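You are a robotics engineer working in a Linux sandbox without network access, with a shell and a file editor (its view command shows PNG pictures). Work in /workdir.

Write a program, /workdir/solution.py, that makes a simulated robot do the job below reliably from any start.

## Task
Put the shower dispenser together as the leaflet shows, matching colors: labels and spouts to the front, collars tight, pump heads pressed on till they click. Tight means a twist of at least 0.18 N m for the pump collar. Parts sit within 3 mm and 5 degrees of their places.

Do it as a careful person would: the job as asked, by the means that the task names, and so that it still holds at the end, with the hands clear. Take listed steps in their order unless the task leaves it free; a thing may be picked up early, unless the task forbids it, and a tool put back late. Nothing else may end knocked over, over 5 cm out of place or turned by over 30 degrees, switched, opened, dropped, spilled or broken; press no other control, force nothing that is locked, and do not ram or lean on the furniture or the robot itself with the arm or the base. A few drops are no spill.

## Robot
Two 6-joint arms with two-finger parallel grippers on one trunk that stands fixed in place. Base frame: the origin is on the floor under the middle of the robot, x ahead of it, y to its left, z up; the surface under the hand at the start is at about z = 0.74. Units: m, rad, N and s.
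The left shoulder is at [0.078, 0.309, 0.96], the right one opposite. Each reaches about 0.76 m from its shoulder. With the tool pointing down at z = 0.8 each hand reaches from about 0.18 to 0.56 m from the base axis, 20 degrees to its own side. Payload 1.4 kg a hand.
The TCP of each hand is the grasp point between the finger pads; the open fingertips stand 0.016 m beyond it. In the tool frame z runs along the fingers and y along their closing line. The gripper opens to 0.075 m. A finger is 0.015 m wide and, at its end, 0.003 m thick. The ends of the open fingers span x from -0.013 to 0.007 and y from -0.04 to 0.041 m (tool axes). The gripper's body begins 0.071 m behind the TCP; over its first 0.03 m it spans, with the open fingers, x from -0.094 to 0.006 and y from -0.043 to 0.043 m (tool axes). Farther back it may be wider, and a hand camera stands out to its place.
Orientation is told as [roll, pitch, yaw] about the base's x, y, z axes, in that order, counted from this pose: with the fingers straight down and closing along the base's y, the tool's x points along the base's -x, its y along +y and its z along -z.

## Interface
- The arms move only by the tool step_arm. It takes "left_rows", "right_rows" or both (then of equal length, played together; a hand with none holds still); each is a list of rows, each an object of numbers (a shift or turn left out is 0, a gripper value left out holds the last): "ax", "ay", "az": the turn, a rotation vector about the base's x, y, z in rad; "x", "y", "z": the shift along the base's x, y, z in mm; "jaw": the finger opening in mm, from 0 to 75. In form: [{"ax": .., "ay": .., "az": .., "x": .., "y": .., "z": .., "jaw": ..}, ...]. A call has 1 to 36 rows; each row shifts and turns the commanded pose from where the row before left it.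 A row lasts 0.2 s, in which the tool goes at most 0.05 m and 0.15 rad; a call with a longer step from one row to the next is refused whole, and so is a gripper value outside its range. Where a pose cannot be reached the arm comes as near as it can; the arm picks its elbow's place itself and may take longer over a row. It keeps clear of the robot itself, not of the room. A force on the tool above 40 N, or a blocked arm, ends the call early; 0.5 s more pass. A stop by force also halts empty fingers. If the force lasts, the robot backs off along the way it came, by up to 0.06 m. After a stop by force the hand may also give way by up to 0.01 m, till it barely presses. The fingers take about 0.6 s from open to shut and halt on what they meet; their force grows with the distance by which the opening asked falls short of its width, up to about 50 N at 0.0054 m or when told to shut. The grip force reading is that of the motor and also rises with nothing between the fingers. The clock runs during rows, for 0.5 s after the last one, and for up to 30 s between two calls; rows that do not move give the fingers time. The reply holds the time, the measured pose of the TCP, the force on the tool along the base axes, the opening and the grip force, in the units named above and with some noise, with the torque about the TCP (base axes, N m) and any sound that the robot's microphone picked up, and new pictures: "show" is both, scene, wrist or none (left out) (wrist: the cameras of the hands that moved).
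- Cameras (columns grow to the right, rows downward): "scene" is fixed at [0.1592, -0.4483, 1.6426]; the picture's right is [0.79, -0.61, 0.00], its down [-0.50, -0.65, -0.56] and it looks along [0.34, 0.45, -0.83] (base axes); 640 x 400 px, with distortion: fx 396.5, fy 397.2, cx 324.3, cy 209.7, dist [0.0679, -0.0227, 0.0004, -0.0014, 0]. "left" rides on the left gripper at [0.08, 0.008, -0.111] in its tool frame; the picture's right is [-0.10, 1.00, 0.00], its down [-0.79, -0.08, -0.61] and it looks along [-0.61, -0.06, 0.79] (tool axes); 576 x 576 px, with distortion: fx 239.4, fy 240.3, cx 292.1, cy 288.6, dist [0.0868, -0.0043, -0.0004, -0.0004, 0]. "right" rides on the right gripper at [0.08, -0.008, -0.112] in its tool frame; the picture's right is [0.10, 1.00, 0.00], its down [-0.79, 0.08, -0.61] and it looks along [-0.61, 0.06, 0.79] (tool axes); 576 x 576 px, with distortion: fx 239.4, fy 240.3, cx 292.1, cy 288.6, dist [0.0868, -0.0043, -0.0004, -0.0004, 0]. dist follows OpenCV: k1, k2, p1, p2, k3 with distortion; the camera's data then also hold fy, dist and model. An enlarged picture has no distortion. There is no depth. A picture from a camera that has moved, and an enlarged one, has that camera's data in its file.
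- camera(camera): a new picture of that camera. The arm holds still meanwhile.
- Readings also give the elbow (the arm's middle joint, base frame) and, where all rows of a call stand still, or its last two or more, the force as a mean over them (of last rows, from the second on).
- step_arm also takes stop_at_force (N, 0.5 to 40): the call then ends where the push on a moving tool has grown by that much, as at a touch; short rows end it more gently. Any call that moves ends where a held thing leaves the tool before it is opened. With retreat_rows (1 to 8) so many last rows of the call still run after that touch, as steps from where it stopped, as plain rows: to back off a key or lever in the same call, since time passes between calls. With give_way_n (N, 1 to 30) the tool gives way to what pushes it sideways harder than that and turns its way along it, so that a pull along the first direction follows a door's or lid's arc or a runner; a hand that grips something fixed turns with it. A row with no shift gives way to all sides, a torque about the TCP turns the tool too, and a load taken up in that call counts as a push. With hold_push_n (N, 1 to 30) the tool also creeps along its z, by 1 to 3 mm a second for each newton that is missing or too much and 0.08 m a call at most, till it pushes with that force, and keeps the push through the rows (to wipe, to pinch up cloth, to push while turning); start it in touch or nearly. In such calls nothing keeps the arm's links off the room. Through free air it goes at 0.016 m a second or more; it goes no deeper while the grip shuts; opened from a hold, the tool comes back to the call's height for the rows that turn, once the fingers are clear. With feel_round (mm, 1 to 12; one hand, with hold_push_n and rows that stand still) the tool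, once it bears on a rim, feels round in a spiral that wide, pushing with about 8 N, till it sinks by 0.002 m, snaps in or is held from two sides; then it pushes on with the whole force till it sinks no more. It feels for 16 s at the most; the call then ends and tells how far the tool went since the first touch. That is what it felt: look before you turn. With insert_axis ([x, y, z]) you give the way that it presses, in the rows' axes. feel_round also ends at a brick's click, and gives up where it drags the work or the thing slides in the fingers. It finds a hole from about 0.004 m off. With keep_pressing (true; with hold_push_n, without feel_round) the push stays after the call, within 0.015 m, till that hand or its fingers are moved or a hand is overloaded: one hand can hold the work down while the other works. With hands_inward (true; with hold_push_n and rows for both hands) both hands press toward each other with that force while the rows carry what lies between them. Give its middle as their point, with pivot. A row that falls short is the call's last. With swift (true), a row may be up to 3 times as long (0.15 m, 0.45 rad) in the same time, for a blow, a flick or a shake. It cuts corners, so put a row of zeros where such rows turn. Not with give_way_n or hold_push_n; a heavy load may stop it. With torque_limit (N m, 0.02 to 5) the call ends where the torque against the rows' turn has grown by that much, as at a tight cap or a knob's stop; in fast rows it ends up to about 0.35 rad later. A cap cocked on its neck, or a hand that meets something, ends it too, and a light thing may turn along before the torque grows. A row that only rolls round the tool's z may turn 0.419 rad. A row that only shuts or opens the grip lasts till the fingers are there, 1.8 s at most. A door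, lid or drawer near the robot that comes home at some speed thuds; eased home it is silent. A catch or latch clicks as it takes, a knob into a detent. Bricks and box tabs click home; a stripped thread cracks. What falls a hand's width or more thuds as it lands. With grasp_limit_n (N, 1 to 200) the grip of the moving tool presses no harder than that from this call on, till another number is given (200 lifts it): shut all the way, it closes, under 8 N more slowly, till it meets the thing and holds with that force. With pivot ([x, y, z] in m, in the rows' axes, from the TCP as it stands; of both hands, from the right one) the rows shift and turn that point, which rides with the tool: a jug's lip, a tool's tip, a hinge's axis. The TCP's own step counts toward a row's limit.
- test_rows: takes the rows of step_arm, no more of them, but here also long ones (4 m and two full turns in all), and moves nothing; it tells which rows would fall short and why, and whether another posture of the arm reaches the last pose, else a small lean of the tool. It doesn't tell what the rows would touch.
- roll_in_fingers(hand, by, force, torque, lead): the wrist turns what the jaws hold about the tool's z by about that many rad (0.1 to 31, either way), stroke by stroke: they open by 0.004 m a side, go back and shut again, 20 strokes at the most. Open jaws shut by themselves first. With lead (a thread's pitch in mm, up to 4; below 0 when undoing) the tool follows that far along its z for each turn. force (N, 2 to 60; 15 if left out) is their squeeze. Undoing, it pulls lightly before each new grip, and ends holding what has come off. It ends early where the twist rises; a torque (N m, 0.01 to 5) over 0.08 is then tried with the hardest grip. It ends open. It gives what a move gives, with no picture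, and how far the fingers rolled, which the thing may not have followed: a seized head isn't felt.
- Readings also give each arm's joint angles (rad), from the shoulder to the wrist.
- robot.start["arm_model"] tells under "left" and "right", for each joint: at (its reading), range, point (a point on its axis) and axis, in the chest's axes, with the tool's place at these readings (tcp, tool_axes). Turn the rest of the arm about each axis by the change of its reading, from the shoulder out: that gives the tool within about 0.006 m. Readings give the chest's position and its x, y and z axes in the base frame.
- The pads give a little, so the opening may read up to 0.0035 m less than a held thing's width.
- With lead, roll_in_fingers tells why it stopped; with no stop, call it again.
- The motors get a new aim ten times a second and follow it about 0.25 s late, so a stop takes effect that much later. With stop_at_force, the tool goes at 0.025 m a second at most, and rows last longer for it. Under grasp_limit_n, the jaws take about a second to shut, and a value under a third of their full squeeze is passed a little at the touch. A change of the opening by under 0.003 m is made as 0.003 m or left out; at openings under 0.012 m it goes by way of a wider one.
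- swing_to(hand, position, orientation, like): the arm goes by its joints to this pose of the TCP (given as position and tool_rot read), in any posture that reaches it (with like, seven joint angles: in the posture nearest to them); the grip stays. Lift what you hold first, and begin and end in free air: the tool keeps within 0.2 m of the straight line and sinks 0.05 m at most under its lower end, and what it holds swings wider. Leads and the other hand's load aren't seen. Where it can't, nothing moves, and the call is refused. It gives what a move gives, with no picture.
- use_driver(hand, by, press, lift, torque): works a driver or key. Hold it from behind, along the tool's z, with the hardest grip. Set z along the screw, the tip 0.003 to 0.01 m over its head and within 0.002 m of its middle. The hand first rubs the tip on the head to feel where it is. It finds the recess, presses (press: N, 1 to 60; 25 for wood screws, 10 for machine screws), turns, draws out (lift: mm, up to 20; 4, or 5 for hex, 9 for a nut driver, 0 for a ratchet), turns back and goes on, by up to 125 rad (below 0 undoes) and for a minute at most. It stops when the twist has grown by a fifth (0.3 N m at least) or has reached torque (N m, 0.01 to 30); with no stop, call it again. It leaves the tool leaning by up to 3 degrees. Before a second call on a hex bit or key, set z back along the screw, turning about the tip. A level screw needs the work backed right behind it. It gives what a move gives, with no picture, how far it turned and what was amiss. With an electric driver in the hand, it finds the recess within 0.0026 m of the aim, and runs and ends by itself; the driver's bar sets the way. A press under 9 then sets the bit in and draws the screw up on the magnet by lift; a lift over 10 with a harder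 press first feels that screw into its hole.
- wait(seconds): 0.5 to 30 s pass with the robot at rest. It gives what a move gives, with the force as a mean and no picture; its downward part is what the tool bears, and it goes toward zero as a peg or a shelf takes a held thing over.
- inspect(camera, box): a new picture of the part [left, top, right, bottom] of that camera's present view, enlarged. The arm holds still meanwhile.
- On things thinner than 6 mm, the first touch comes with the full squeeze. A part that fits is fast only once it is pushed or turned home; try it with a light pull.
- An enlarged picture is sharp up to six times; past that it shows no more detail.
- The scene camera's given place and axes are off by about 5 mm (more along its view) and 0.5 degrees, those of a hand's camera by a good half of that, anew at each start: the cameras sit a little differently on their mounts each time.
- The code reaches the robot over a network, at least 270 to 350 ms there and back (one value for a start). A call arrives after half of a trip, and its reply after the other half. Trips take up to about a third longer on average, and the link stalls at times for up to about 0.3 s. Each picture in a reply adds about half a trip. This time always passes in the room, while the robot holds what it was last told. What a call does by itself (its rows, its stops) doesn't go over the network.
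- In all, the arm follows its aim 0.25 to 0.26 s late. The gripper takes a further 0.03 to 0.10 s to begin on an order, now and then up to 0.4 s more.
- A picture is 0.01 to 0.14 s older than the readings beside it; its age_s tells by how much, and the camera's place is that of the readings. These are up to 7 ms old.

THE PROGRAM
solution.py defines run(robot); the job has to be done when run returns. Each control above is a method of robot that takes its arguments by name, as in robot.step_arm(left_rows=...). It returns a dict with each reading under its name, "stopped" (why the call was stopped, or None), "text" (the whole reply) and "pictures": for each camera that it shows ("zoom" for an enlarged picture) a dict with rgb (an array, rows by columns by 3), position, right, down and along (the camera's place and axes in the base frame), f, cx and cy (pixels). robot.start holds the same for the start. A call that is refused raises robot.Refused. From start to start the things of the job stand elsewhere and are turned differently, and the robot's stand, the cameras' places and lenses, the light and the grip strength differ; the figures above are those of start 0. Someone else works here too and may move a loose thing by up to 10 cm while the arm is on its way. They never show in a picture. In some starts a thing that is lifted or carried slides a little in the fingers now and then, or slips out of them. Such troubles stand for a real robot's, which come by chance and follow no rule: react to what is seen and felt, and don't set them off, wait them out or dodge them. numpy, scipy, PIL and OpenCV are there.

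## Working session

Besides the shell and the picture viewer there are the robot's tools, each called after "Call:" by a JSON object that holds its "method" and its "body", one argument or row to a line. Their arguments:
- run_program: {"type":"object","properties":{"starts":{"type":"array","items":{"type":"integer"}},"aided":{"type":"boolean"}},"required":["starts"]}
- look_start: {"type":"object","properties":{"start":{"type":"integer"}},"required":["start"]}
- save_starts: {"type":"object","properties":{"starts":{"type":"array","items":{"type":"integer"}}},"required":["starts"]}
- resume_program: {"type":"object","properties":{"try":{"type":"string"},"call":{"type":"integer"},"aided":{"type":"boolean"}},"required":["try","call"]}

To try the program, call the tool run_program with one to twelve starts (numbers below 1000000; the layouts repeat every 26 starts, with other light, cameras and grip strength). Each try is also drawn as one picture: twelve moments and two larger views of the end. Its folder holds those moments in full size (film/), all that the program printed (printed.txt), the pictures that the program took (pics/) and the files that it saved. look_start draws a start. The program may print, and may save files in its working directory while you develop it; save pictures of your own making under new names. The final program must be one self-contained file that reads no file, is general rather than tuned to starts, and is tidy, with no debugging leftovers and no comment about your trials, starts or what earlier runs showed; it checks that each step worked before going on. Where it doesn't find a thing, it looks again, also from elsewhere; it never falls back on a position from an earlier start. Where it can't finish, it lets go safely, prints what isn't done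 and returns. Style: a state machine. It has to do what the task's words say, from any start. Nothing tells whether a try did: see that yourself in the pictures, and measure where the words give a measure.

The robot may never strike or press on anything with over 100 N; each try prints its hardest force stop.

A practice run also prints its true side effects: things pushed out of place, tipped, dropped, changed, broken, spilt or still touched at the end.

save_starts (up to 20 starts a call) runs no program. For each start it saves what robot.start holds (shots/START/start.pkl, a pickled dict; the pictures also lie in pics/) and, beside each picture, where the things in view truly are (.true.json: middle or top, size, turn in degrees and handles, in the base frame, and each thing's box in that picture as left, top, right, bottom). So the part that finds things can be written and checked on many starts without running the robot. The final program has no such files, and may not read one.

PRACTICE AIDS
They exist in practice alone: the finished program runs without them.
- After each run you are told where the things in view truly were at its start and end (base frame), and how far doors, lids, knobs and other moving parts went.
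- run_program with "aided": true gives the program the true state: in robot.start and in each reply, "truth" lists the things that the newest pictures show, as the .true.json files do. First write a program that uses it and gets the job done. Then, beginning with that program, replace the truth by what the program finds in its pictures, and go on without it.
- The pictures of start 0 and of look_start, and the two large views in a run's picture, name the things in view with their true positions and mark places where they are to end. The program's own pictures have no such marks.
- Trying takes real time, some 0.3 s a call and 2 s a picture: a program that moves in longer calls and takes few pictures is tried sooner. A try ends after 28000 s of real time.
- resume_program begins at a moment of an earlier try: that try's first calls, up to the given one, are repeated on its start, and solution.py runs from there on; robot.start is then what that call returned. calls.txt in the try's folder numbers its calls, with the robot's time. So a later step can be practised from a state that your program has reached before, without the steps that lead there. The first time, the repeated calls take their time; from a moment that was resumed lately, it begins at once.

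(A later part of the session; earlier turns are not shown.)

```bash
cd /workdir; ls; wc -l src/*.py; cat build.sh; cat src/j_job.py
```

```text
E006.pkl
armdata.pkl
build.sh
cams006.pkl
dev
err007.pkl
err007b.pkl
errD.pkl
kin0.py
mont.py
ov.py
pics
rack006.pkl
runs
shots
solution.py
src
start0
t.py
t2.py
t3.py
t4.py
t5.py
t6.py
t7.py
t8.py
v
   150 src/a_geometry.py
   160 src/b_shapes.py
   249 src/c_vision.py
   119 src/d_belief.py
   123 src/e_arm.py
   114 src/f_parts.py
   188 src/g_world.py
   258 src/h_planner.py
   155 src/i_driver.py
   561 src/j_job.py
  2077 total
#!/bin/bash
# joins the sources into dev/main.py (the self-contained program)
cat /workdir/src/[a-z]_*.py > /workdir/dev/main.py
# ------------------------------------------------------------------------------------------------------- the job

REGIONS = np.array([(-0.04, 0.0), (0.01, -0.26), (-0.05, 0.25), (0.13, 0.3), (0.12, 0.0), (-0.08, 0.42), (0.25, 0.42),
                    (-0.1, -0.4), (0.2, -0.38), (-0.12, -0.14), (0.25, 0.14)])
REGION_RADIUS = 0.15
PUMP_SEAT, COLLAR_SEAT, HEAD_SEAT = NECK_TOP - FLANGE, 117.0, 152.0
THREAD_LENGTH, THREAD_PITCH, COLLAR_PADS = 6.0, 3.0, 130.0
SQUEEZE, PAD_GIVE = 8 * MM, 4.5 * MM
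LIGHT_GRIP, FULL_GRIP = 15, 200
TIGHT = 0.38                        # as it is read: the twist that is asked for, and twice the wrist's friction
MOST_FAILURES, MOST_TROUBLES = 9, 40


def disc(middle, radius):
    a = np.arange(8) * np.pi / 4
    return middle + np.c_[radius * np.cos(a), radius * np.sin(a), np.zeros(8)]


def yaw_of(T):
    return np.arctan2(T[Y, X], T[X, X])


@dataclass(eq=False)
class Step:
    """A part, and its place in the frame of the part that bears it."""
    thing: Thing
    support: Thing
    place: np.ndarray
    screwed: bool = False
    turned: float = 0.0
    done: bool = False
    failures: int = 0

    @property
    def goal(self):
        return self.support.pose @ self.place

    @property
    def nearest_goal(self):
        """Of the poses that the part may have in its place, the one nearest to the pose that it has."""
        kind, yaw = self.thing.kind, yaw_of(inverse(self.goal) @ self.thing.pose)
        return self.goal @ turn(Z, yaw if kind.round else max(np.array(kind.yaws) * DEG, key=lambda a: np.cos(a - yaw)))

    @property
    def fitted(self):
        thing, off = self.thing, inverse(self.nearest_goal) @ self.thing.pose
        return (not thing.mislabelled and length(apply(off, thing.shape.centre[None])[0] - thing.shape.centre) < 3 * MM
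                and length(rotvec(off)) < 4.5 * DEG)


class Job:
    """The state machine. Each state does its work, checks it and returns the next state."""

    def __init__(self, robot):
        self.world = World(robot.start)
        self.planner = Planner(self.world)
        self.driver = Driver(robot, self.world, self.planner)
        self.stages, self.step, self.move = [], None, None
        self.origin = None          # where the held part was taken
        self.rims = []              # that the held part has yet to pass
        self.turns = None           # the grips of a stroke on a collar
        self.misses = self.setbacks = self.troubles = 0     # at this rim, with this grip, and in all

    # Looking

    def rest_pose(self, arm):
        return arm.joints(shift(0.27, 0.37 * arm.side, 1.06) @ leaning(0.0, 12 * DEG))

    def go(self, arm, q, jaw=None):
        """Takes an arm to some joint angles; the other one makes way if it has to."""
        other, travel = self.world.other(arm), self.driver.travel
        if self.planner.apart(arm, np.linspace(arm.q, q, 8)[1:]).min() < 0.045 or not travel(arm, q, jaw):
            travel(other, self.rest_pose(other))
            if not travel(arm, q, jaw):
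                raise Trouble(f'there is no free way for the {arm.name} arm')

    def view(self, arm, points, heading, elevation, distance, busy=None):
        q = self.planner.viewpoint(arm, points, heading, elevation, distance, busy)
        if q is not None and np.abs(q - arm.q).max() > 0.02:
            self.go(arm, q, None if arm.held else OPEN)
        return q is not None

    def look(self, arms, points, border, *things, insist=()):
        """Takes pictures of some points with some hands' cameras, and watches things in them."""
        return self.world.watch([self.driver.picture(arm, points, border) for arm in arms], things, insist)

    def sees(self, arm, thing, border):
        """Whether a hand's camera shows a thing about where it is thought to be."""
        return self.look([arm], thing.points, border, *thing.bearers[::-1], thing, insist=[thing])[0, -1] > 0

    def examine(self, thing):
        """Looks at a thing from new sides, till it is seen where it is thought to be."""
        arms = sorted(self.world.arms, key=lambda arm: -arm.side * thing.centre[Y])
        for heading, elevation in ((-30, 50), (-70, 30)):
            for arm in arms:
                if self.view(arm, thing.points, arm.side * heading * DEG, elevation * DEG, 0.28 + thing.shape.radius,
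                             self.world.other(arm).q[None]):
                    if self.sees(arm, thing, 0.03):
                        return True
        return False

    def scan(self, arm, middle, heading, wanted, radius=REGION_RADIUS):
        """Looks at a part of the table, for the wanted things among others."""
        world = self.world
        if not self.view(arm, disc(middle + [0, 0, 0.02], 0.5 * radius), heading, 62 * DEG, 0.46):
            return None
        picture = self.driver.picture(arm, disc(middle + [0, 0, 0.02], radius + 0.04))
        world.watch([picture], [thing for thing in world.known() if length(thing.centre - middle) < radius + 0.12])
        for thing in wanted:
            if not thing.known:
                world.search(picture, thing, middle, radius + 0.03)
        return picture

    def find(self, thing, near):
        """Searches the table for a thing, from where it was expected outwards, with both hands' cameras."""
        world = self.world
        thing.known = False
        regions = apply(world.board, np.c_[REGIONS, np.zeros(len(REGIONS))])
        regions = [np.r_[near[:2], MAT], *regions[np.argsort(length(regions - near))]]
        for second in (False, True):
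            for middle in regions:
                arm = world.arms[int((middle[Y] < 0) != (second and abs(middle[Y]) < 0.22))]
                other = world.other(arm)
                if length((other.pose[:3, 3] - middle)[:2]) < 0.2:
                    self.go(other, self.rest_pose(other))
                self.scan(arm, middle, arm.side * (0.7 if second and middle[Y] * arm.side > 0.22 else -0.3), [thing])
                if thing.known:
                    return
        raise Trouble(f'the {thing.name} is nowhere to be seen')

    def locate(self, step):
        """Finds a part that has gone out of sight: in its place if it was last seen over that, else on the table."""
        thing, near = step.thing, step.thing.centre
        if length((thing.pose - step.goal)[:2, 3]) < 0.02 and thing.tilt < 30 * DEG:
            thing.restart(step.support, step.nearest_goal, spread([1.5, 1.5, 5], [3, 3, 8]))
            thing.known = self.examine(thing)
        if not thing.known:
            self.find(thing, near)

    def bearers(self):
        """What the part goes on, and what else tells where that is."""
        world, step = self.world, self.step
        if step.support is world.holder:
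            return [world.holder] + world.bottles * (step.thing.kind is YOKE)
        bottle = [step.support, *step.support.bearers][-2]
        return [bottle] + [thing for thing in world.known(step.thing) if bottle in thing.bearers]

    def post(self, arm, points, busy):
        """Sets the idle hand's camera to watch some points from its own side."""
        self.view(self.world.other(arm), points, arm.side * 55 * DEG, 30 * DEG, 0.34, busy)

    def watch_joint(self):
        """Looks at the part and at what it goes on with both cameras, and sees that both are there."""
        arm, thing, bearers = self.move.arm, self.step.thing, self.bearers()
        points = np.vstack([thing.points, apply(self.step.nearest_goal, thing.shape.points)])
        seen = self.look([arm, self.world.other(arm)], points, 0.02, *bearers, thing, insist=[bearers[0], thing]) > 0
        if not seen[:, :-1].any():
            self.world.holder.known = False
            raise Trouble(f'the {bearers[0].name} is not where it was')
        if not seen[:, -1].any():
            raise Trouble(f'the {thing.name} is not where it should be')

    # States: finding out what to do

    def survey(self):
        """Finds the holder and the parts, and reads from the dots which bottle goes where."""
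        world, (left, right) = self.world, self.world.arms
        for arm in world.arms:
            fingers = apply(arm.pose, np.array([(x, y, z) for x, z in ((0, 0.016), (-0.05, -0.03)) for y in (-0.05, 0.05)]))
            world.check_mount(self.driver.picture(arm, fingers, 0.01), arm)
        for x, y in ((0.5, 0.05), (0.55, -0.1), (0.55, 0.2), (0.4, 0.0)):
            if not world.holder.known:
                self.scan(left, np.array([x, y, MAT]), -0.3, [world.holder], 0.2)
        if not world.holder.known:
            raise Trouble('the holder is nowhere to be seen')
        middles = apply(world.board, np.c_[REGIONS, np.zeros(len(REGIONS))])
        dots = world.read_dots(self.scan(left, middles[0], -0.4, [world.trough]))
        for region, heading in ((2, -0.1), (3, 0.0), (3, -0.8), (3, 0.7)):
            if region == 2 or not all(np.diff(np.sort(bottle.label))[-1] > 0.7 for bottle in world.bottles):
                self.scan(left, middles[region], heading, world.bottles + world.heads)
        dots += world.read_dots(self.scan(right, middles[0], 0.4, [world.trough]))
        self.scan(right, middles[1], 0.1, [world.rack, world.yoke] + world.collars)
        if not world.rack.known:
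            self.find(world.rack, middles[1])
        for pump, y in zip(world.pumps, (0.05, 0.0, -0.05)):
            pump.restart(world.rack, world.rack.pose @ shift(0, y, (119 - FLANGE) * MM), spread([1, 1, 0.3], [1, 1, 0.1]),
                         (0, 0, FLANGE * MM))
            pump.known = True
        for thing in world.things:
            if not thing.known:
                self.find(thing, middles[2 if thing.tint in COLOURS else 0 if thing is world.trough else 1])
        self.lay_out(max(permutations(range(3)), key=lambda order: dots[range(3), order].sum()))
        return self.choose

    def lay_out(self, sockets):
        """Lists the leaflet's steps, given the socket of each colour."""
        world, holder = self.world, self.world.holder
        from_left = sorted(range(3), key=lambda k: -sockets[k])
        bottles, heads = [world.bottles[k] for k in from_left], [world.heads[k] for k in from_left]
        collars = sorted(world.collars, key=lambda collar: -collar.centre[Y])
        self.stages = [
            [Step(world.trough, holder, shift(-33.35 * MM, 0, FLOOR * MM))],
            [Step(world.bottles[k], holder, shift(SOCKET_X * MM, SOCKETS[sockets[k]] * MM, FLOOR * MM))
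             for k in from_left[::-1]],
            [Step(world.yoke, holder, shift(SOCKET_X * MM, 0, (FLOOR + SHOULDER) * MM))],
            [Step(pump, bottle, shift(z=PUMP_SEAT * MM)) for pump, bottle in zip(world.pumps, bottles)],
            [Step(collar, bottle, shift(z=(COLLAR_SEAT + THREAD_LENGTH) * MM)) for collar, bottle in zip(collars, bottles)],
            [Step(collar, bottle, shift(z=COLLAR_SEAT * MM), True) for collar, bottle in zip(collars, bottles)],
            [Step(head, pump, shift(z=(HEAD_SEAT - PUMP_SEAT) * MM)) for head, pump in zip(heads, world.pumps)][::-1]]

    def choose(self):
        """Picks the next part of the leaflet's present step, and the way to move it."""
        world = self.world
        steps = next(([step for step in stage if not step.done] for stage in self.stages
                      if not all(step.done for step in stage)), None)
        if steps is None:
            return self.review
        if any(arm.held for arm in world.arms) and (world.holder.known or self.setbacks > 2):
            return self.carry
        if max(step.failures for step in steps) >= MOST_FAILURES:
            return self.finish
        if not world.holder.known:
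            world.holder.known = self.examine(world.holder)
            if not world.holder.known:
                self.find(world.holder, world.holder.centre)
            return self.choose
        steps.sort(key=lambda step: (step.thing.known, step.failures, step.thing.tilt > 30 * DEG))
        for self.step in steps:
            thing = self.step.thing
            if self.step.screwed:
                return self.reach
            if not thing.known:
                self.locate(self.step)
                self.step.done = self.step.fitted
                return self.choose
            thing.face_label()
            self.move = self.planner.move(thing, self.step.goal)
            if self.move:
                return self.approach
        raise Trouble(f'no grip reaches the {self.step.thing.name}')

    # States: taking a part to its place

    def over(self, thing, grip):
        """The tool's pose on a thing, and how far above it the fingertips are well over the thing."""
        tool = thing.pose @ grip
        near = thing.points[length((thing.points - tool[:3, 3])[:, :2]) < 0.06]
        return tool, max(near[:, Z].max() - tool[Z, 3], 0.0) + TIPS_OVER

    def post_at_place(self, also):
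        move, thing = self.move, self.step.thing
        over = shift(z=np.array([0.0, thing.kind.entry, thing.kind.rims[-1][0] * MM + OVER_RIM])) @ move.target
        points = np.vstack([apply(over[-1], thing.shape.points), disc(over[-1, :3, 3], 0.012)])
        self.post(move.arm, points, np.vstack([also, move.arm.joints(over @ move.grip)]))

    def approach(self):
        """Puts one hand's camera on watch and the other hand over the part, and sees that the part is still there."""
        world, move, thing = self.world, self.move, self.step.thing
        arm = move.arm
        tool, height = self.over(thing, move.grip)
        if move.final:
            self.post_at_place(arm.joints(shift(z=height) @ tool))
        self.go(arm, arm.joints(shift(z=height) @ tool), opening(move.width, FINGER_ROOM + 3 * MM))
        thing.loosen(spread([2, 2, 0.1], [0.1, 0.1, 2]), about=thing.shape.centre)
        things = [*thing.bearers[::-1], thing]
        seen = self.look([arm], thing.points, 0.02, *things, insist=things)[0]
        if seen[-1] <= 0:
            gone = things[0] if seen[0] < 0 and things[0] is world.rack else thing
            near, gone.known = gone.centre, False
            if not world.search(self.driver.picture(arm), gone, near, 0.13):
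                self.find(gone, near)
            return self.choose
        change = twist_of(inverse(tool) @ thing.pose @ move.grip)
        same = length(change[:3]) < 0.012 and length(change[3:]) < 12 * DEG and not thing.mislabelled
        return self.grasp if same else self.choose

    def grasp(self):
        """Takes the part, lifts it, and sees how it sits in the fingers."""
        driver, move, thing = self.driver, self.move, self.step.thing
        arm = move.arm
        tool, height = self.over(thing, move.grip)
        driver.glide(arm, shift(z=height - 0.012) @ tool, shift(z=0.004) @ tool, jaw=opening(move.width, FINGER_ROOM))
        self.sees(arm, thing, 0.01)
        driver.settle(arm, thing.pose @ move.grip, (0, 0, PAD), 1.5 * MM)
        driver.set_jaw(arm, max(move.width - SQUEEZE, 0.0))
        if abs(arm.width - move.width) > PAD_GIVE:
            raise Trouble(f'the fingers closed to {arm.width / MM:.0f} mm on the {thing.name}')
        self.origin, self.setbacks = thing.pose, 0
        thing.hang_on(arm)
        arm.held = thing
        pad = apply(thing.local @ move.grip, np.array([[0, 0, PAD]]))[0]
        thing.local = shift(y=-pad[Y]) @ thing.local
        thing.loosen(spread([1, 1, 1], 2), arm.pose, apply(move.grip, np.array([[0, 0, PAD]]))[0])
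        driver.glide(arm, shift(z=thing.kind.lift) @ arm.pose, pace=0.02)
        if not self.sees(arm, thing, 0.015):
            raise Trouble(f'the {thing.name} is not in the hand as it should be')
        return self.carry

    def place(self, height):
        """The pose of the held part at a height over where it is to go."""
        move, step = self.move, self.step
        if not move.final:
            return shift(z=height) @ move.target
        aside = np.interp(height, (12 * MM, 22 * MM), step.thing.kind.aside) * MM
        return step.goal @ shift(aside, 0, height) @ turn(Z, yaw_of(inverse(step.goal) @ move.target))

    def target(self, height):
        return self.place(height) @ inverse(self.step.thing.local)

    def miss(self):
        """How far the held part's foot is beside its way down, and how high it is over its place."""
        thing = self.step.thing
        foot = apply(thing.pose, thing.kind.foot)
        height = apply(inverse(self.place(0.0)), foot)[:, Z].mean()
        return length((foot - apply(self.place(height), thing.kind.foot))[:, :2]).mean(), height

    def aim(self, height):
        """Moves the held part to a height on its way down: by a nudge if it is nearly there."""
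        arm, thing, tool = self.move.arm, self.step.thing, self.target(height)
        beside, over = self.miss()
        if beside > 0.006 or abs(over - height) > 0.016 or length(rotvec(tool @ inverse(arm.pose))) > 2 * DEG:
            self.driver.glide(arm, tool)
        else:
            self.driver.nudge(arm, tool, apply(thing.local, thing.kind.foot))

    def carry(self):
        """Takes the part over its place, or over a place where it can be gripped anew."""
        step, thing, arm = self.step, self.step.thing, self.move.arm
        thing.face_label()
        self.move = move = (self.planner.move(thing, step.goal, self.setbacks < 3)
                            or Move(arm, inverse(thing.local), arm.width, self.origin, False, 0.0))
        if not move.final:
            self.go(arm, arm.joints(self.target(0.03)))
            return self.put_down
        self.go(arm, arm.joints(self.target(thing.kind.entry)))
        self.post_at_place(arm.q)
        self.rims, self.misses = list(thing.kind.rims), 0
        thing.loosen(spread(0.5, 0.7), arm.pose, inverse(thing.local)[:3, 3])
        self.world.holder.loosen(spread([1.5, 1.5, 0], [0, 0, 0.7]))
        for bearer in [step.support, *step.support.bearers][:-1]:
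            bearer.loosen(spread([0.4, 0.4, 0], 0.2))
        return self.align

    def align(self):
        """Lines the part up just over the next rim, under both cameras."""
        height, leeway = self.rims[0][0] * MM + OVER_RIM, self.rims[0][1] * MM
        if self.miss()[1] > height + OVER_WAY:
            self.aim(height + 0.004)
        for k in range(10):
            if k in (0, 1, 3, 6):
                self.watch_joint()
            if self.step.thing.mislabelled:
                return self.carry
            beside, over = self.miss()
            if beside < leeway * (0.65 + 0.06 * k) and over < height + 0.005:
                break
            self.aim(height)
        return self.enter

    def enter(self):
        """Takes the part through the rim. If it stays on top, it is lifted and lined up again."""
        arm, thing, rim = self.move.arm, self.step.thing, self.rims[0][0] * MM
        for depth in (0.007, 0.010):
            self.driver.nudge(arm, self.target(rim - depth), apply(thing.local, thing.kind.foot), 0.35)
            if self.miss()[1] < rim - 0.005:
                break
        else:
            self.watch_joint()
        if self.miss()[1] < rim - 0.003:
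            self.rims, self.misses = self.rims[1:], 0
            return self.align if self.rims else self.lower
        self.misses += 1
        if self.misses > 3:
            raise Trouble(f'the {thing.name} does not go into its place')
        self.driver.glide(arm, self.target(rim + OVER_RIM))
        return self.align

    def lower(self):
        """Lets the part down into its place."""
        arm, thing = self.move.arm, self.step.thing
        if thing.kind is HEAD:
            return self.press
        for depth in (0.002, 0.005):
            if self.miss()[1] > 1.5 * MM:
                self.driver.glide(arm, self.target(-depth), pace=0.008)
        if self.miss()[1] > 4 * MM + thing.kind.drop:
            raise Trouble(f'the {thing.name} does not go down into its place')
        return self.release

    def press(self):
        return self.release

    def put_down(self):
        arm, thing = self.move.arm, self.step.thing
        self.sees(arm, thing, 0.015)
        self.driver.glide(arm, self.target(0.008), self.target(-0.003), pace=0.008)
        return self.release

    def release(self):
        driver, move, step = self.driver, self.move, self.step
        arm, thing = move.arm, step.thing
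        height = self.miss()[1]
        thing.hang_on(step.support if move.final else Room)
        arm.held = None
        driver.set_jaw(arm, opening(move.width, RELEASE_ROOM))
        thing.local = inverse(thing.parent.pose) @ shift(z=-height) @ thing.pose
        thing.loosen(spread([1.5, 1.5, 2], [1.5, 1.5, 2]), about=thing.shape.centre)
        driver.glide(arm, shift(z=self.over(thing, move.grip)[1]) @ arm.pose, pace=0.015)
        return self.verify

    def verify(self):
        """Sees where the part has got to, and whether that is its place."""
        step, thing, arm = self.step, self.step.thing, self.move.arm
        if not self.move.final:
            thing.known = self.sees(arm, thing, 0.02)
            step.failures += 1
            return self.choose
        seen = self.look([arm, self.world.other(arm)], thing.points, 0.02, *self.bearers(), thing, insist=[thing])
        if not (seen[:, -1].max() > 0 and step.fitted):
            thing.loosen(spread(2, 2), about=thing.shape.centre)
            thing.known = self.examine(thing) or step.screwed
        if not (thing.known and step.fitted):
            raise Trouble(f'the {thing.name} is not in its place')
        if thing.kind.round:
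            thing.rename(turn(Z, -yaw_of(thing.local)))
        self.world.belief.learn(step.support, thing, inverse(step.support.pose) @ step.nearest_goal,
                                np.diag(spread([0.8, 0.8, 0.5], [0.4, 0.4, 1.5]) ** -2))
        step.done = True
        return self.choose

    # States: screwing a collar down

    def pads(self):
        return apply(self.step.support.pose, np.array([[0, 0, COLLAR_PADS * MM]]))[0]

    def stroke(self):
        """The tool's poses along a stroke on the collar."""
        return shift(*self.pads()) @ self.turns

    def reach(self):
        """Brings a hand's fingers round a collar that sits on its bottle, under the other hand's camera."""
        collar, width = self.step.thing, COLLAR.widths[0]
        arm, self.turns = self.planner.stroke(collar, self.pads(), width)
        if arm is None or len(self.turns) < 5:
            raise Trouble(f'no hand can turn the {collar.name}')
        self.move = Move(arm, self.turns[0], width, self.step.goal, True, 0.0)
        above = arm.joints(shift(z=0.04) @ self.stroke()[0])
        busy = np.vstack([above, arm.joints(self.stroke()[::2])])
        self.post(arm, collar.points, busy)
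        self.go(arm, above, opening(width, RELEASE_ROOM + 2 * MM))
        self.post(arm, collar.points, busy)
        self.world.holder.loosen(spread([1.5, 1.5, 0], [0, 0, 0.7]))
        self.watch_joint()
        self.driver.glide(arm, self.stroke()[0])
        return self.screw

    def pinch(self, force):
        """Shuts the fingers on the collar at the start of a stroke."""
        arm, collar = self.move.arm, self.step.thing
        self.world.holder.loosen(spread([1, 1, 0], [0, 0, 0.7]))
        bearers = self.bearers()
        self.look([self.world.other(arm)], collar.points, 0.03, *bearers, collar, insist=bearers[:1])
        self.driver.settle(arm, self.stroke()[0], (0, 0, PAD), 2 * MM)
        self.driver.set_jaw(arm, 0.0, grasp_limit_n=force)
        if abs(arm.width - self.move.width) > PAD_GIVE:
            raise Trouble(f'the fingers closed to {arm.width / MM:.0f} mm on the {collar.name}')

    def unpinch(self, angle):
        """Eases off and opens the fingers, after the collar has been turned by an angle."""
        arm, collar = self.move.arm, self.step.thing
        self.driver.glide(arm, arm.pose)
        self.driver.set_jaw(arm, opening(self.move.width, RELEASE_ROOM + MM), grasp_limit_n=FULL_GRIP)
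        self.step.turned += angle
        collar.local[Z, 3] = max(collar.local[Z, 3] - THREAD_PITCH * MM * angle / (2 * np.pi), COLLAR_SEAT * MM)
        collar.loosen(spread([0.1, 0.1, 0.5], 0.1))

    def screw(self):
        """One stroke with a light grip, which slips once the collar is down."""
        arm, step = self.move.arm, self.step
        thread = 2 * np.pi * THREAD_LENGTH / THREAD_PITCH + 25 * DEG
        if step.turned > thread * (1.6 + 0.4 * step.failures):
            raise Trouble(f'the {step.thing.name} does not get tight')
        self.pinch(LIGHT_GRIP)
        left = int(np.ceil((thread - step.turned) / STROKE_STEP))
        q = arm.joints(self.stroke()[:left + 1 if left > 0 else None])
        self.driver.bear(arm, np.vstack([arm.q, q[1:]]), 4.0, self.pads())
        self.unpinch((len(q) - 1) * STROKE_STEP)
        self.driver.follow(arm, np.vstack([arm.q, q[-2::-1]]))
        return self.screw if step.turned < thread else self.cinch

    def cinch(self):
        """Turns the collar on with the full grip in small steps, till the twist shows that it is tight."""
        driver, arm = self.driver, self.move.arm
        self.pinch(FULL_GRIP)
        q = resample(arm.joints(self.stroke()[:5]), np.full(4, 2))
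        for k in range(1, len(q)):
            driver.bear(arm, q[k - 1:k + 1], 6.0, self.pads())
            tight = k > 1 and driver.reply[arm.name + '_torque'][Z] > TIGHT
            if tight:
                break
        self.unpinch(k * STROKE_STEP / 2)
        if not tight:
            driver.follow(arm, np.vstack([arm.q, q[k - 1::-1]]))
            return self.screw
        driver.glide(arm, shift(z=0.04) @ arm.pose, pace=0.015)
        return self.verify

    # States: trouble, and the end

    def recover(self):
        """Takes stock after a trouble: opens a hand that holds nothing that it can carry, and lifts the hands clear."""
        self.troubles += 1
        self.setbacks += 1
        if self.troubles > MOST_TROUBLES:
            return self.finish if self.troubles < MOST_TROUBLES + 3 else self.report
        if self.step:
            self.step.failures += 1
        for arm in self.world.arms:
            if arm.held and arm.width < self.move.width - PAD_GIVE:
                arm.held.hang_on(Room)
                arm.held.known, arm.held = False, None
            if self.move and arm is self.move.arm and not arm.held and arm.jaw < self.move.width:
                self.driver.glide(arm, arm.pose)
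                self.driver.set_jaw(arm, opening(self.move.width, RELEASE_ROOM), grasp_limit_n=FULL_GRIP)
            self.driver.rise(arm)
        return self.choose if self.stages else self.survey

    def review(self):
        """Takes the hands away and looks at the whole dispenser from both sides."""
        world = self.world
        steps = list({step.thing: step for stage in self.stages for step in stage}.values())
        things = [world.holder] + [step.thing for step in steps]
        points = np.vstack([thing.points for thing in things])
        for thing in things:
            thing.loosen(spread(0.7, [0.3, 0.3, 2 if thing.kind is HEAD else 0.3]))
        for arm in world.arms:
            if self.view(arm, points, -arm.side * 35 * DEG, 40 * DEG, 0.38):
                self.look([arm], points, 0.01, *things, insist=things[:1])
        for step in steps:
            step.done = step.fitted or self.examine(step.thing) and step.fitted
        return self.finish

    def finish(self):
        for arm in self.world.arms:
            self.go(arm, self.rest_pose(arm), OPEN)
        return self.report

    def report(self):
        left = dict.fromkeys(step.thing.name for stage in self.stages for step in stage if not step.done)
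        print('The dispenser is together.' if self.stages and not left else f"Not done: {', '.join(left) or 'all'}.")


def run(robot):
    job = Job(robot)
    state = job.survey
    while state:
        try:
            state = state()
        except (Trouble, robot.Refused) as trouble:
            print(f'Trouble in the state {state.__name__}: {trouble}')
            state = job.recover
```

```bash
cd /workdir; cat src/i_driver.py src/e_arm.py
```

```text
# ------------------------------------------------------------------------------------------- moving and looking

ROW_KEYS = ('x', 'y', 'z', 'ax', 'ay', 'az')
MOST_ROWS, ROW_SHIFT, ROW_TURN = 36, 0.049, 0.147
SCATTER = np.array([0.15, 0.3, 0.3, 0.25, 0.22, 0.2]) * DEG
JOINT_SETS = np.arange(64)[:, None] >> np.arange(6) & 1


class Trouble(Exception):
    """Something did not go as planned; the job takes stock and tries again."""


class Driver:
    """Sends the arms along paths of joint angles, and takes the pictures."""

    def __init__(self, robot, world, planner):
        self.robot, self.world, self.planner = robot, world, planner
        self.reply = robot.start

    def note(self, reply, arm, paused=False):
        self.reply = reply
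        for each in self.world.arms:
            each.take_reading(each.read_pose(reply), moved=each is arm)
            each.resting = each.read_pose(reply) if paused or each is not arm else None
            each.width = reply[each.name + '_gripper_width']

    def send(self, arm, commands, jaw=None, **options):
        """Plays joint commands as rows."""
        corners = np.vstack([arm.command, np.clip(commands, LOWEST, HIGHEST)])
        tools = chain(arm.mount, corners)[:, -1]
        parts = np.ceil(np.maximum(*(size / most for size, most in zip(steps_of(tools), (ROW_SHIFT, ROW_TURN)))) * 1.05)
        path = resample(corners, np.maximum(parts, 1))
        while len(path) > 1:
            part, path = path[:MOST_ROWS + 1], path[MOST_ROWS:]
            tools = chain(arm.mount, part)[:, -1]
            steps = np.c_[np.diff(tools[:, :3, 3], axis=0) / MM, rotvec(tools[1:] @ inverse(tools[:-1]))]
            rows = [dict(zip(ROW_KEYS, step)) for step in steps.tolist()]
            if jaw is not None:
                rows[0]['jaw'], arm.jaw = float(jaw / MM), jaw
            reply = self.robot.step_arm(**{arm.name + '_rows': rows}, **options)
            arm.command = part[-1]
            if reply['stopped']:
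                arm.command, arm.adrift = joints_for(arm.mount, arm.read_pose(reply)), True
            self.note(reply, arm, paused=np.abs(steps[-2:]).max() < 1e-6)
            if reply['stopped']:
                raise Trouble(f"the {arm.name} arm was stopped: {reply['stopped']}")

    def follow(self, arm, path, jaw=None, pause=0):
        """Takes the links along a path that starts where they are, and gives them some rows to come to rest."""
        commands = arm.commands(path)
        self.send(arm, np.vstack([commands] + [commands[-1]] * pause), jaw)

    def travel(self, arm, goal, jaw=None):
        """Goes to some joint angles, slower where there is little room. Tells whether there was a free way."""
        self.regain(arm)
        corners = self.planner.route(arm, goal)
        if corners is None:
            return False
        q = resample(corners, np.abs(np.diff(corners, axis=0)).max(1) / 0.04 + 0.01)
        pace = 0.35 + 0.55 * ramp(self.planner.room(arm, q), 0.01, 0.05)
        pace[[0, -1]] = 0.15
        shifts, turns = steps_of(arm.tools(q))
        path = resample(q, np.maximum(shifts / ROW_SHIFT, turns / ROW_TURN) * 2 / (pace[1:] + pace[:-1]) + 1e-3)
        self.follow(arm, path, jaw)
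        arm.learn_friction(path)
        return True

    def regain(self, arm):
        """After a stop the command is known only roughly; a swing in free air sets it anew."""
        if arm.adrift and self.planner.room(arm, arm.q[None])[0] > 0.015:
            arm.command = np.clip(arm.link, LOWEST, HIGHEST)
            T = chain(arm.mount, arm.command)[-1]
            angles = Rotation.from_matrix((T @ inverse(DOWN))[:3, :3]).as_euler('xyz')
            self.note(self.robot.swing_to(hand=arm.name, position=T[:3, 3].tolist(), orientation=angles.tolist()), arm)
            arm.adrift = False

    def line(self, arm, tools, pace=0.012):
        """The path along straight lines through some tool poses, with so many metres to a row."""
        path, T = [arm.q], arm.pose
        for goal in tools:
            step = twist_of(inverse(T) @ goal)
            rows = int(max(length(step[:3]), 0.2 * length(step[3:])) / pace) + 1
            path += [arm.joints(T @ motion(step * k / rows)) for k in range(1, rows + 1)]
            T = goal
        if arm.margin(np.array(path[1:])).min() < -1.5 * DEG:
            raise Trouble(f'out of the reach of the {arm.name} arm')

    def glide(self, arm, *tools, pace=0.012, jaw=None):
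        self.follow(arm, self.line(arm, tools, pace), jaw)

    def nudge(self, arm, tool, points, upright=0.25):
        """A small move that takes points of the tool's frame to where a pose has them; their height counts less.
        Each joint that moves stops a little beside its aim, so it uses as few of them as will do."""
        twists, here = joint_twists(arm.frames), apply(arm.pose, points)
        weights = np.array([1, 1, upright]) / len(points) ** 0.5
        shifts = (twists[:3].T[:, None] + np.cross(twists[3:].T[:, None], here)) * weights
        J = np.vstack([shifts.reshape(6, -1).T, 0.04 * twists[3:], np.diag(0.012 + 0.04 * length(shifts.reshape(6, -1)))])
        wanted = np.r_[((apply(tool, points) - here) * weights).ravel(), 0.04 * rotvec(tool @ inverse(arm.pose)), [0] * 6]
        steps = np.linalg.pinv(J * JOINT_SETS[:, None]) @ wanted
        cost = length(steps @ J.T - wanted) ** 2 + JOINT_SETS @ (SCATTER * length(J.T)) ** 2
        step = steps[1 + np.argmin(cost[1:])]
        path = np.linspace(arm.q, arm.q + step, 2 + int(np.abs(step).max() / DEG))
        self.follow(arm, path, pause=2)

    def settle(self, arm, tool, point, tolerance):
        """Brings the tool to a pose, till a point of the tool's frame is there."""
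        for k in range(5):
            miss = (arm.pose - tool) @ np.r_[point, 1]
            if max(length(miss[:2]), 0.6 * abs(miss[Z])) < tolerance * (1 + 0.1 * k):
                break
            if length(miss) > 0.007:
                self.glide(arm, tool)
            else:
                self.nudge(arm, tool, np.array([point]), 0.6)

    def bear(self, arm, path, force, point):
        """Takes the links along a path while the tool presses down at a point."""
        give = [arm.give_under(q, np.array([0.0, 0.0, -force]), point) for q in path[1:]]
        self.send(arm, arm.commands(path)[1 - len(path):] + give)

    def rise(self, arm):
        """Lifts a hand straight up, till it has room or can go no higher."""
        q = arm.joints(shift(z=np.arange(0, 0.15, 0.01)) @ arm.pose)
        roomy = self.planner.gaps(*self.planner.body(arm, q)).min(-1) > 0.018
        enough = roomy[:-1] | (arm.margin(q[1:]) < -DEG)
        top = np.argmax(np.r_[enough, True])
        if top:
            self.follow(arm, np.vstack([arm.q, q[1:top + 1]]))

    def set_jaw(self, arm, jaw, **options):
        self.send(arm, arm.command[None], jaw, **options)

    def picture(self, arm, points=None, border=0.0):
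        """A picture from a hand's camera, enlarged to some points with a border round them."""
        if points is None:
            raw = self.robot.camera(camera=arm.name)['pictures'][arm.name]
        else:
            P = apply(inverse(arm.camera.pose), points)
            uv = np.clip(arm.lens.project(P), 0, arm.lens.size)
            pixels = 4 + border * arm.lens.f[0] / max(np.median(P[:, Z]), 0.05)
            half = np.clip(np.ptp(uv, axis=0).max() / 2 + pixels, 48, arm.lens.size.min() / 2)
            middle = np.clip((uv.min(0) + uv.max(0)) / 2, half, arm.lens.size - half)
            box = np.r_[middle - half, middle + half].round().astype(int).tolist()
            raw = self.robot.inspect(camera=arm.name, box=box)['pictures']['zoom']
        picture = Picture(raw, arm.camera)
        arm.take_view(picture.read)
        return picture


def steps_of(tools):
    """How far a tool shifts and turns from pose to pose."""
    return length(np.diff(tools[:, :3, 3], axis=0)), length(rotvec(tools[1:] @ inverse(tools[:-1])))


# ------------------------------------------------------------------------------------------------------ the arms

STIFFNESS = np.array([80.0, 80.0, 80.0, 10.0, 10.0, 10.0])
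PLAY = np.array([0.17, 0.0, 0.0, 0.17, 0.2, 0.22]) * DEG
SAG = np.array([0.0, 0.007, 0.0, 0.0, 0.0, 0.0])
HAND_WEIGHT, HAND_CENTRE = np.array([0.0, 0.0, -8.0]), np.array([-0.035, 0.0, -0.11])
OPEN = 75 * MM


class Arm:
    """One arm. Its angles q are those of the links; the commands lead them by what friction takes."""

    def __init__(self, belief, name, start):
        self.name, self.side = name, SIDES[name]
        self.mount = shift(0.06, 0.3 * self.side, 0.96)
        self.base = Frame(belief, Room, self.mount, spread(8, 0.6))
        self.offset = JointErrors(belief, np.array([0.5, 0.5, 0.5, 2.8, 2.2, 2.8]) * DEG)
        self.posture = JointErrors(belief, np.array([0.12, 0.25, 0.25, 0.4, 0.3, 0.25]) * DEG)
        self.wander = JointErrors(belief, np.array([0.08, 0.12, 0.1, 0.15, 0.15, 0.15]) * DEG)
        self.lead = np.array([[-0.47, -0.85, -0.85, -0.7, -0.65, -0.6], [0.47, 0.8, 0.5, 0.9, 0.75, 0.7]]) * DEG
        self.command = self.link = joints_for(self.mount, self.read_pose(start))
        self.jaw = self.width = start[name + '_gripper_width']
        self.held, self.adrift, self.resting = None, False, None
        self.lens = Lens(start['pictures'][name])
        self.eye = inverse(self.read_pose(start)) @ Picture(start['pictures'][name], None).read
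        self.camera = Frame(belief, self, self.eye, spread(3.2, 0.25))
        self.solved = (None, None)

    def read_pose(self, reply):
        R = Rotation.from_euler('xyz', reply[self.name + '_tool_rot']).as_matrix()
        return pose(R, reply[self.name + '_position']) @ DOWN

    @property
    def errors(self):
        return self.offset.value + self.posture.value + self.wander.value + SAG * self.link

    @property
    def q(self):
        return self.link + self.errors

    @property
    def frames(self):
        key = self.q.tobytes() + self.base.local.tobytes()
        if key != self.solved[0]:
            self.solved = key, chain(self.base.pose, self.q)
        return self.solved[1]

    @property
    def pose(self):
        return self.frames[-1]

    def jacobian(self):
        J = self.base.jacobian()
        J[:, self.offset.slot] = J[:, self.posture.slot] = J[:, self.wander.slot] = joint_twists(self.frames)
        return J

    def joints(self, tools):
        return joints_for(self.base.pose, tools)

    def tools(self, q):
        return chain(self.base.pose, q)[..., -1, :, :]

    def margin(self, q):
        """How far the joints are from their nearest limit, both as they are and as they are read."""
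        slack = np.abs(self.offset.value) / 2
        middle = q - self.offset.value / 2
        return (np.minimum(middle - LOWEST, HIGHEST - middle) - slack).min(-1)

    def balls(self, q, jaw):
        """Balls that fill the hand and the forearm, for joint angles of shape (..., 6)."""
        frames = chain(self.base.pose, q)
        hand = hand_balls(jaw, self.side)
        elbow, wrist = frames[..., 2, None, :3, 3], frames[..., 3, None, :3, 3]
        forearm = wrist + (elbow - wrist) * np.array([[0.0], [0.25], [0.5], [0.75]])
        return np.concatenate([apply(frames[..., -1, :, :], hand[:, :3]), forearm], -2), np.r_[hand[:, 3], [0.05] * 4]

    def take_reading(self, tool, moved=False):
        """Works out where the links are from where the motors are, with the play between them."""
        read = joints_for(self.mount, tool)
        frames = chain(self.mount, read)
        weight = np.r_[HAND_WEIGHT, np.cross(apply(frames[-1], HAND_CENTRE[None])[0], HAND_WEIGHT)]
        load = weight @ joint_twists(frames) / STIFFNESS - (self.command - read)
        link = np.where(np.abs(load) > 0.1 * DEG, read + PLAY * np.sign(load),
                        np.clip(self.link, read - PLAY, read + PLAY))
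        gone = np.abs(link - self.link)
        self.wander.fade(np.exp(-gone.max() / 0.5 - np.minimum(gone / DEG, 0.15) - (0.02 if moved else 0.003)))
        self.posture.fade(np.full(6, np.exp(-(gone.max() / 0.8) ** 2)))
        self.link = link

    def take_view(self, camera):
        """Takes the camera's pose that came with a picture: as a reading, or else to mend the drift between the two."""
        if self.resting is None:
            self.take_reading(camera @ inverse(self.eye))
        else:
            self.eye = inverse(self.resting) @ camera

    def commands(self, path):
        """The commands that take the links along a path of angles. Friction is taken up before the start; a joint
        that is to go on keeps the lead at which it sticks now, and one that is to stay gets half of that."""
        steps, lead = np.diff(path, axis=0), self.command - self.link
        ahead = np.abs(path[-1] - path[:-1]) + np.abs(steps)
        fresh = np.where(steps > 0, self.lead[1], self.lead[0]) * (0.8 + 0.2 * ramp(np.abs(steps), 0, DEG))
        stuck = (np.abs(steps) < DEG) & (lead * fresh > fresh ** 2) & (np.abs(lead) < 1.6 * DEG)
        moving = (ahead > 0.15 * DEG) & (np.abs(steps) > 0.02 * DEG)
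        leads = np.where(moving, np.where(stuck, lead, fresh), np.clip(lead / 2, *(self.lead / 2)))
        commands = path[1:] + leads
        if np.abs(leads[0] - lead).max() > 0.8 * DEG:
            commands = np.vstack([path[0] + 0.8 * leads[0], commands])
        return commands - self.errors - SAG * (commands - self.q)

    def give_under(self, q, force, point):
        """By how much the commands must lead at some joint angles for the tool to press with a force at a point."""
        return np.r_[force, np.cross(point, force)] @ joint_twists(chain(self.base.pose, q)) / STIFFNESS

    def learn_friction(self, path):
        """After a free move: notes by how much the joints that went far stay behind their commands."""
        last = path[-1] - path[max(len(path) - 4, 0)]
        steady = (np.abs(last) > 0.8 * DEG) & (last * (path[-1] - path[-2]) > 0)
        for j in np.nonzero(steady)[0]:
            row = int(last[j] > 0)
            self.lead[row, j] += 0.2 * np.clip(self.command[j] - self.link[j] - self.lead[row, j], -DEG, DEG)
```

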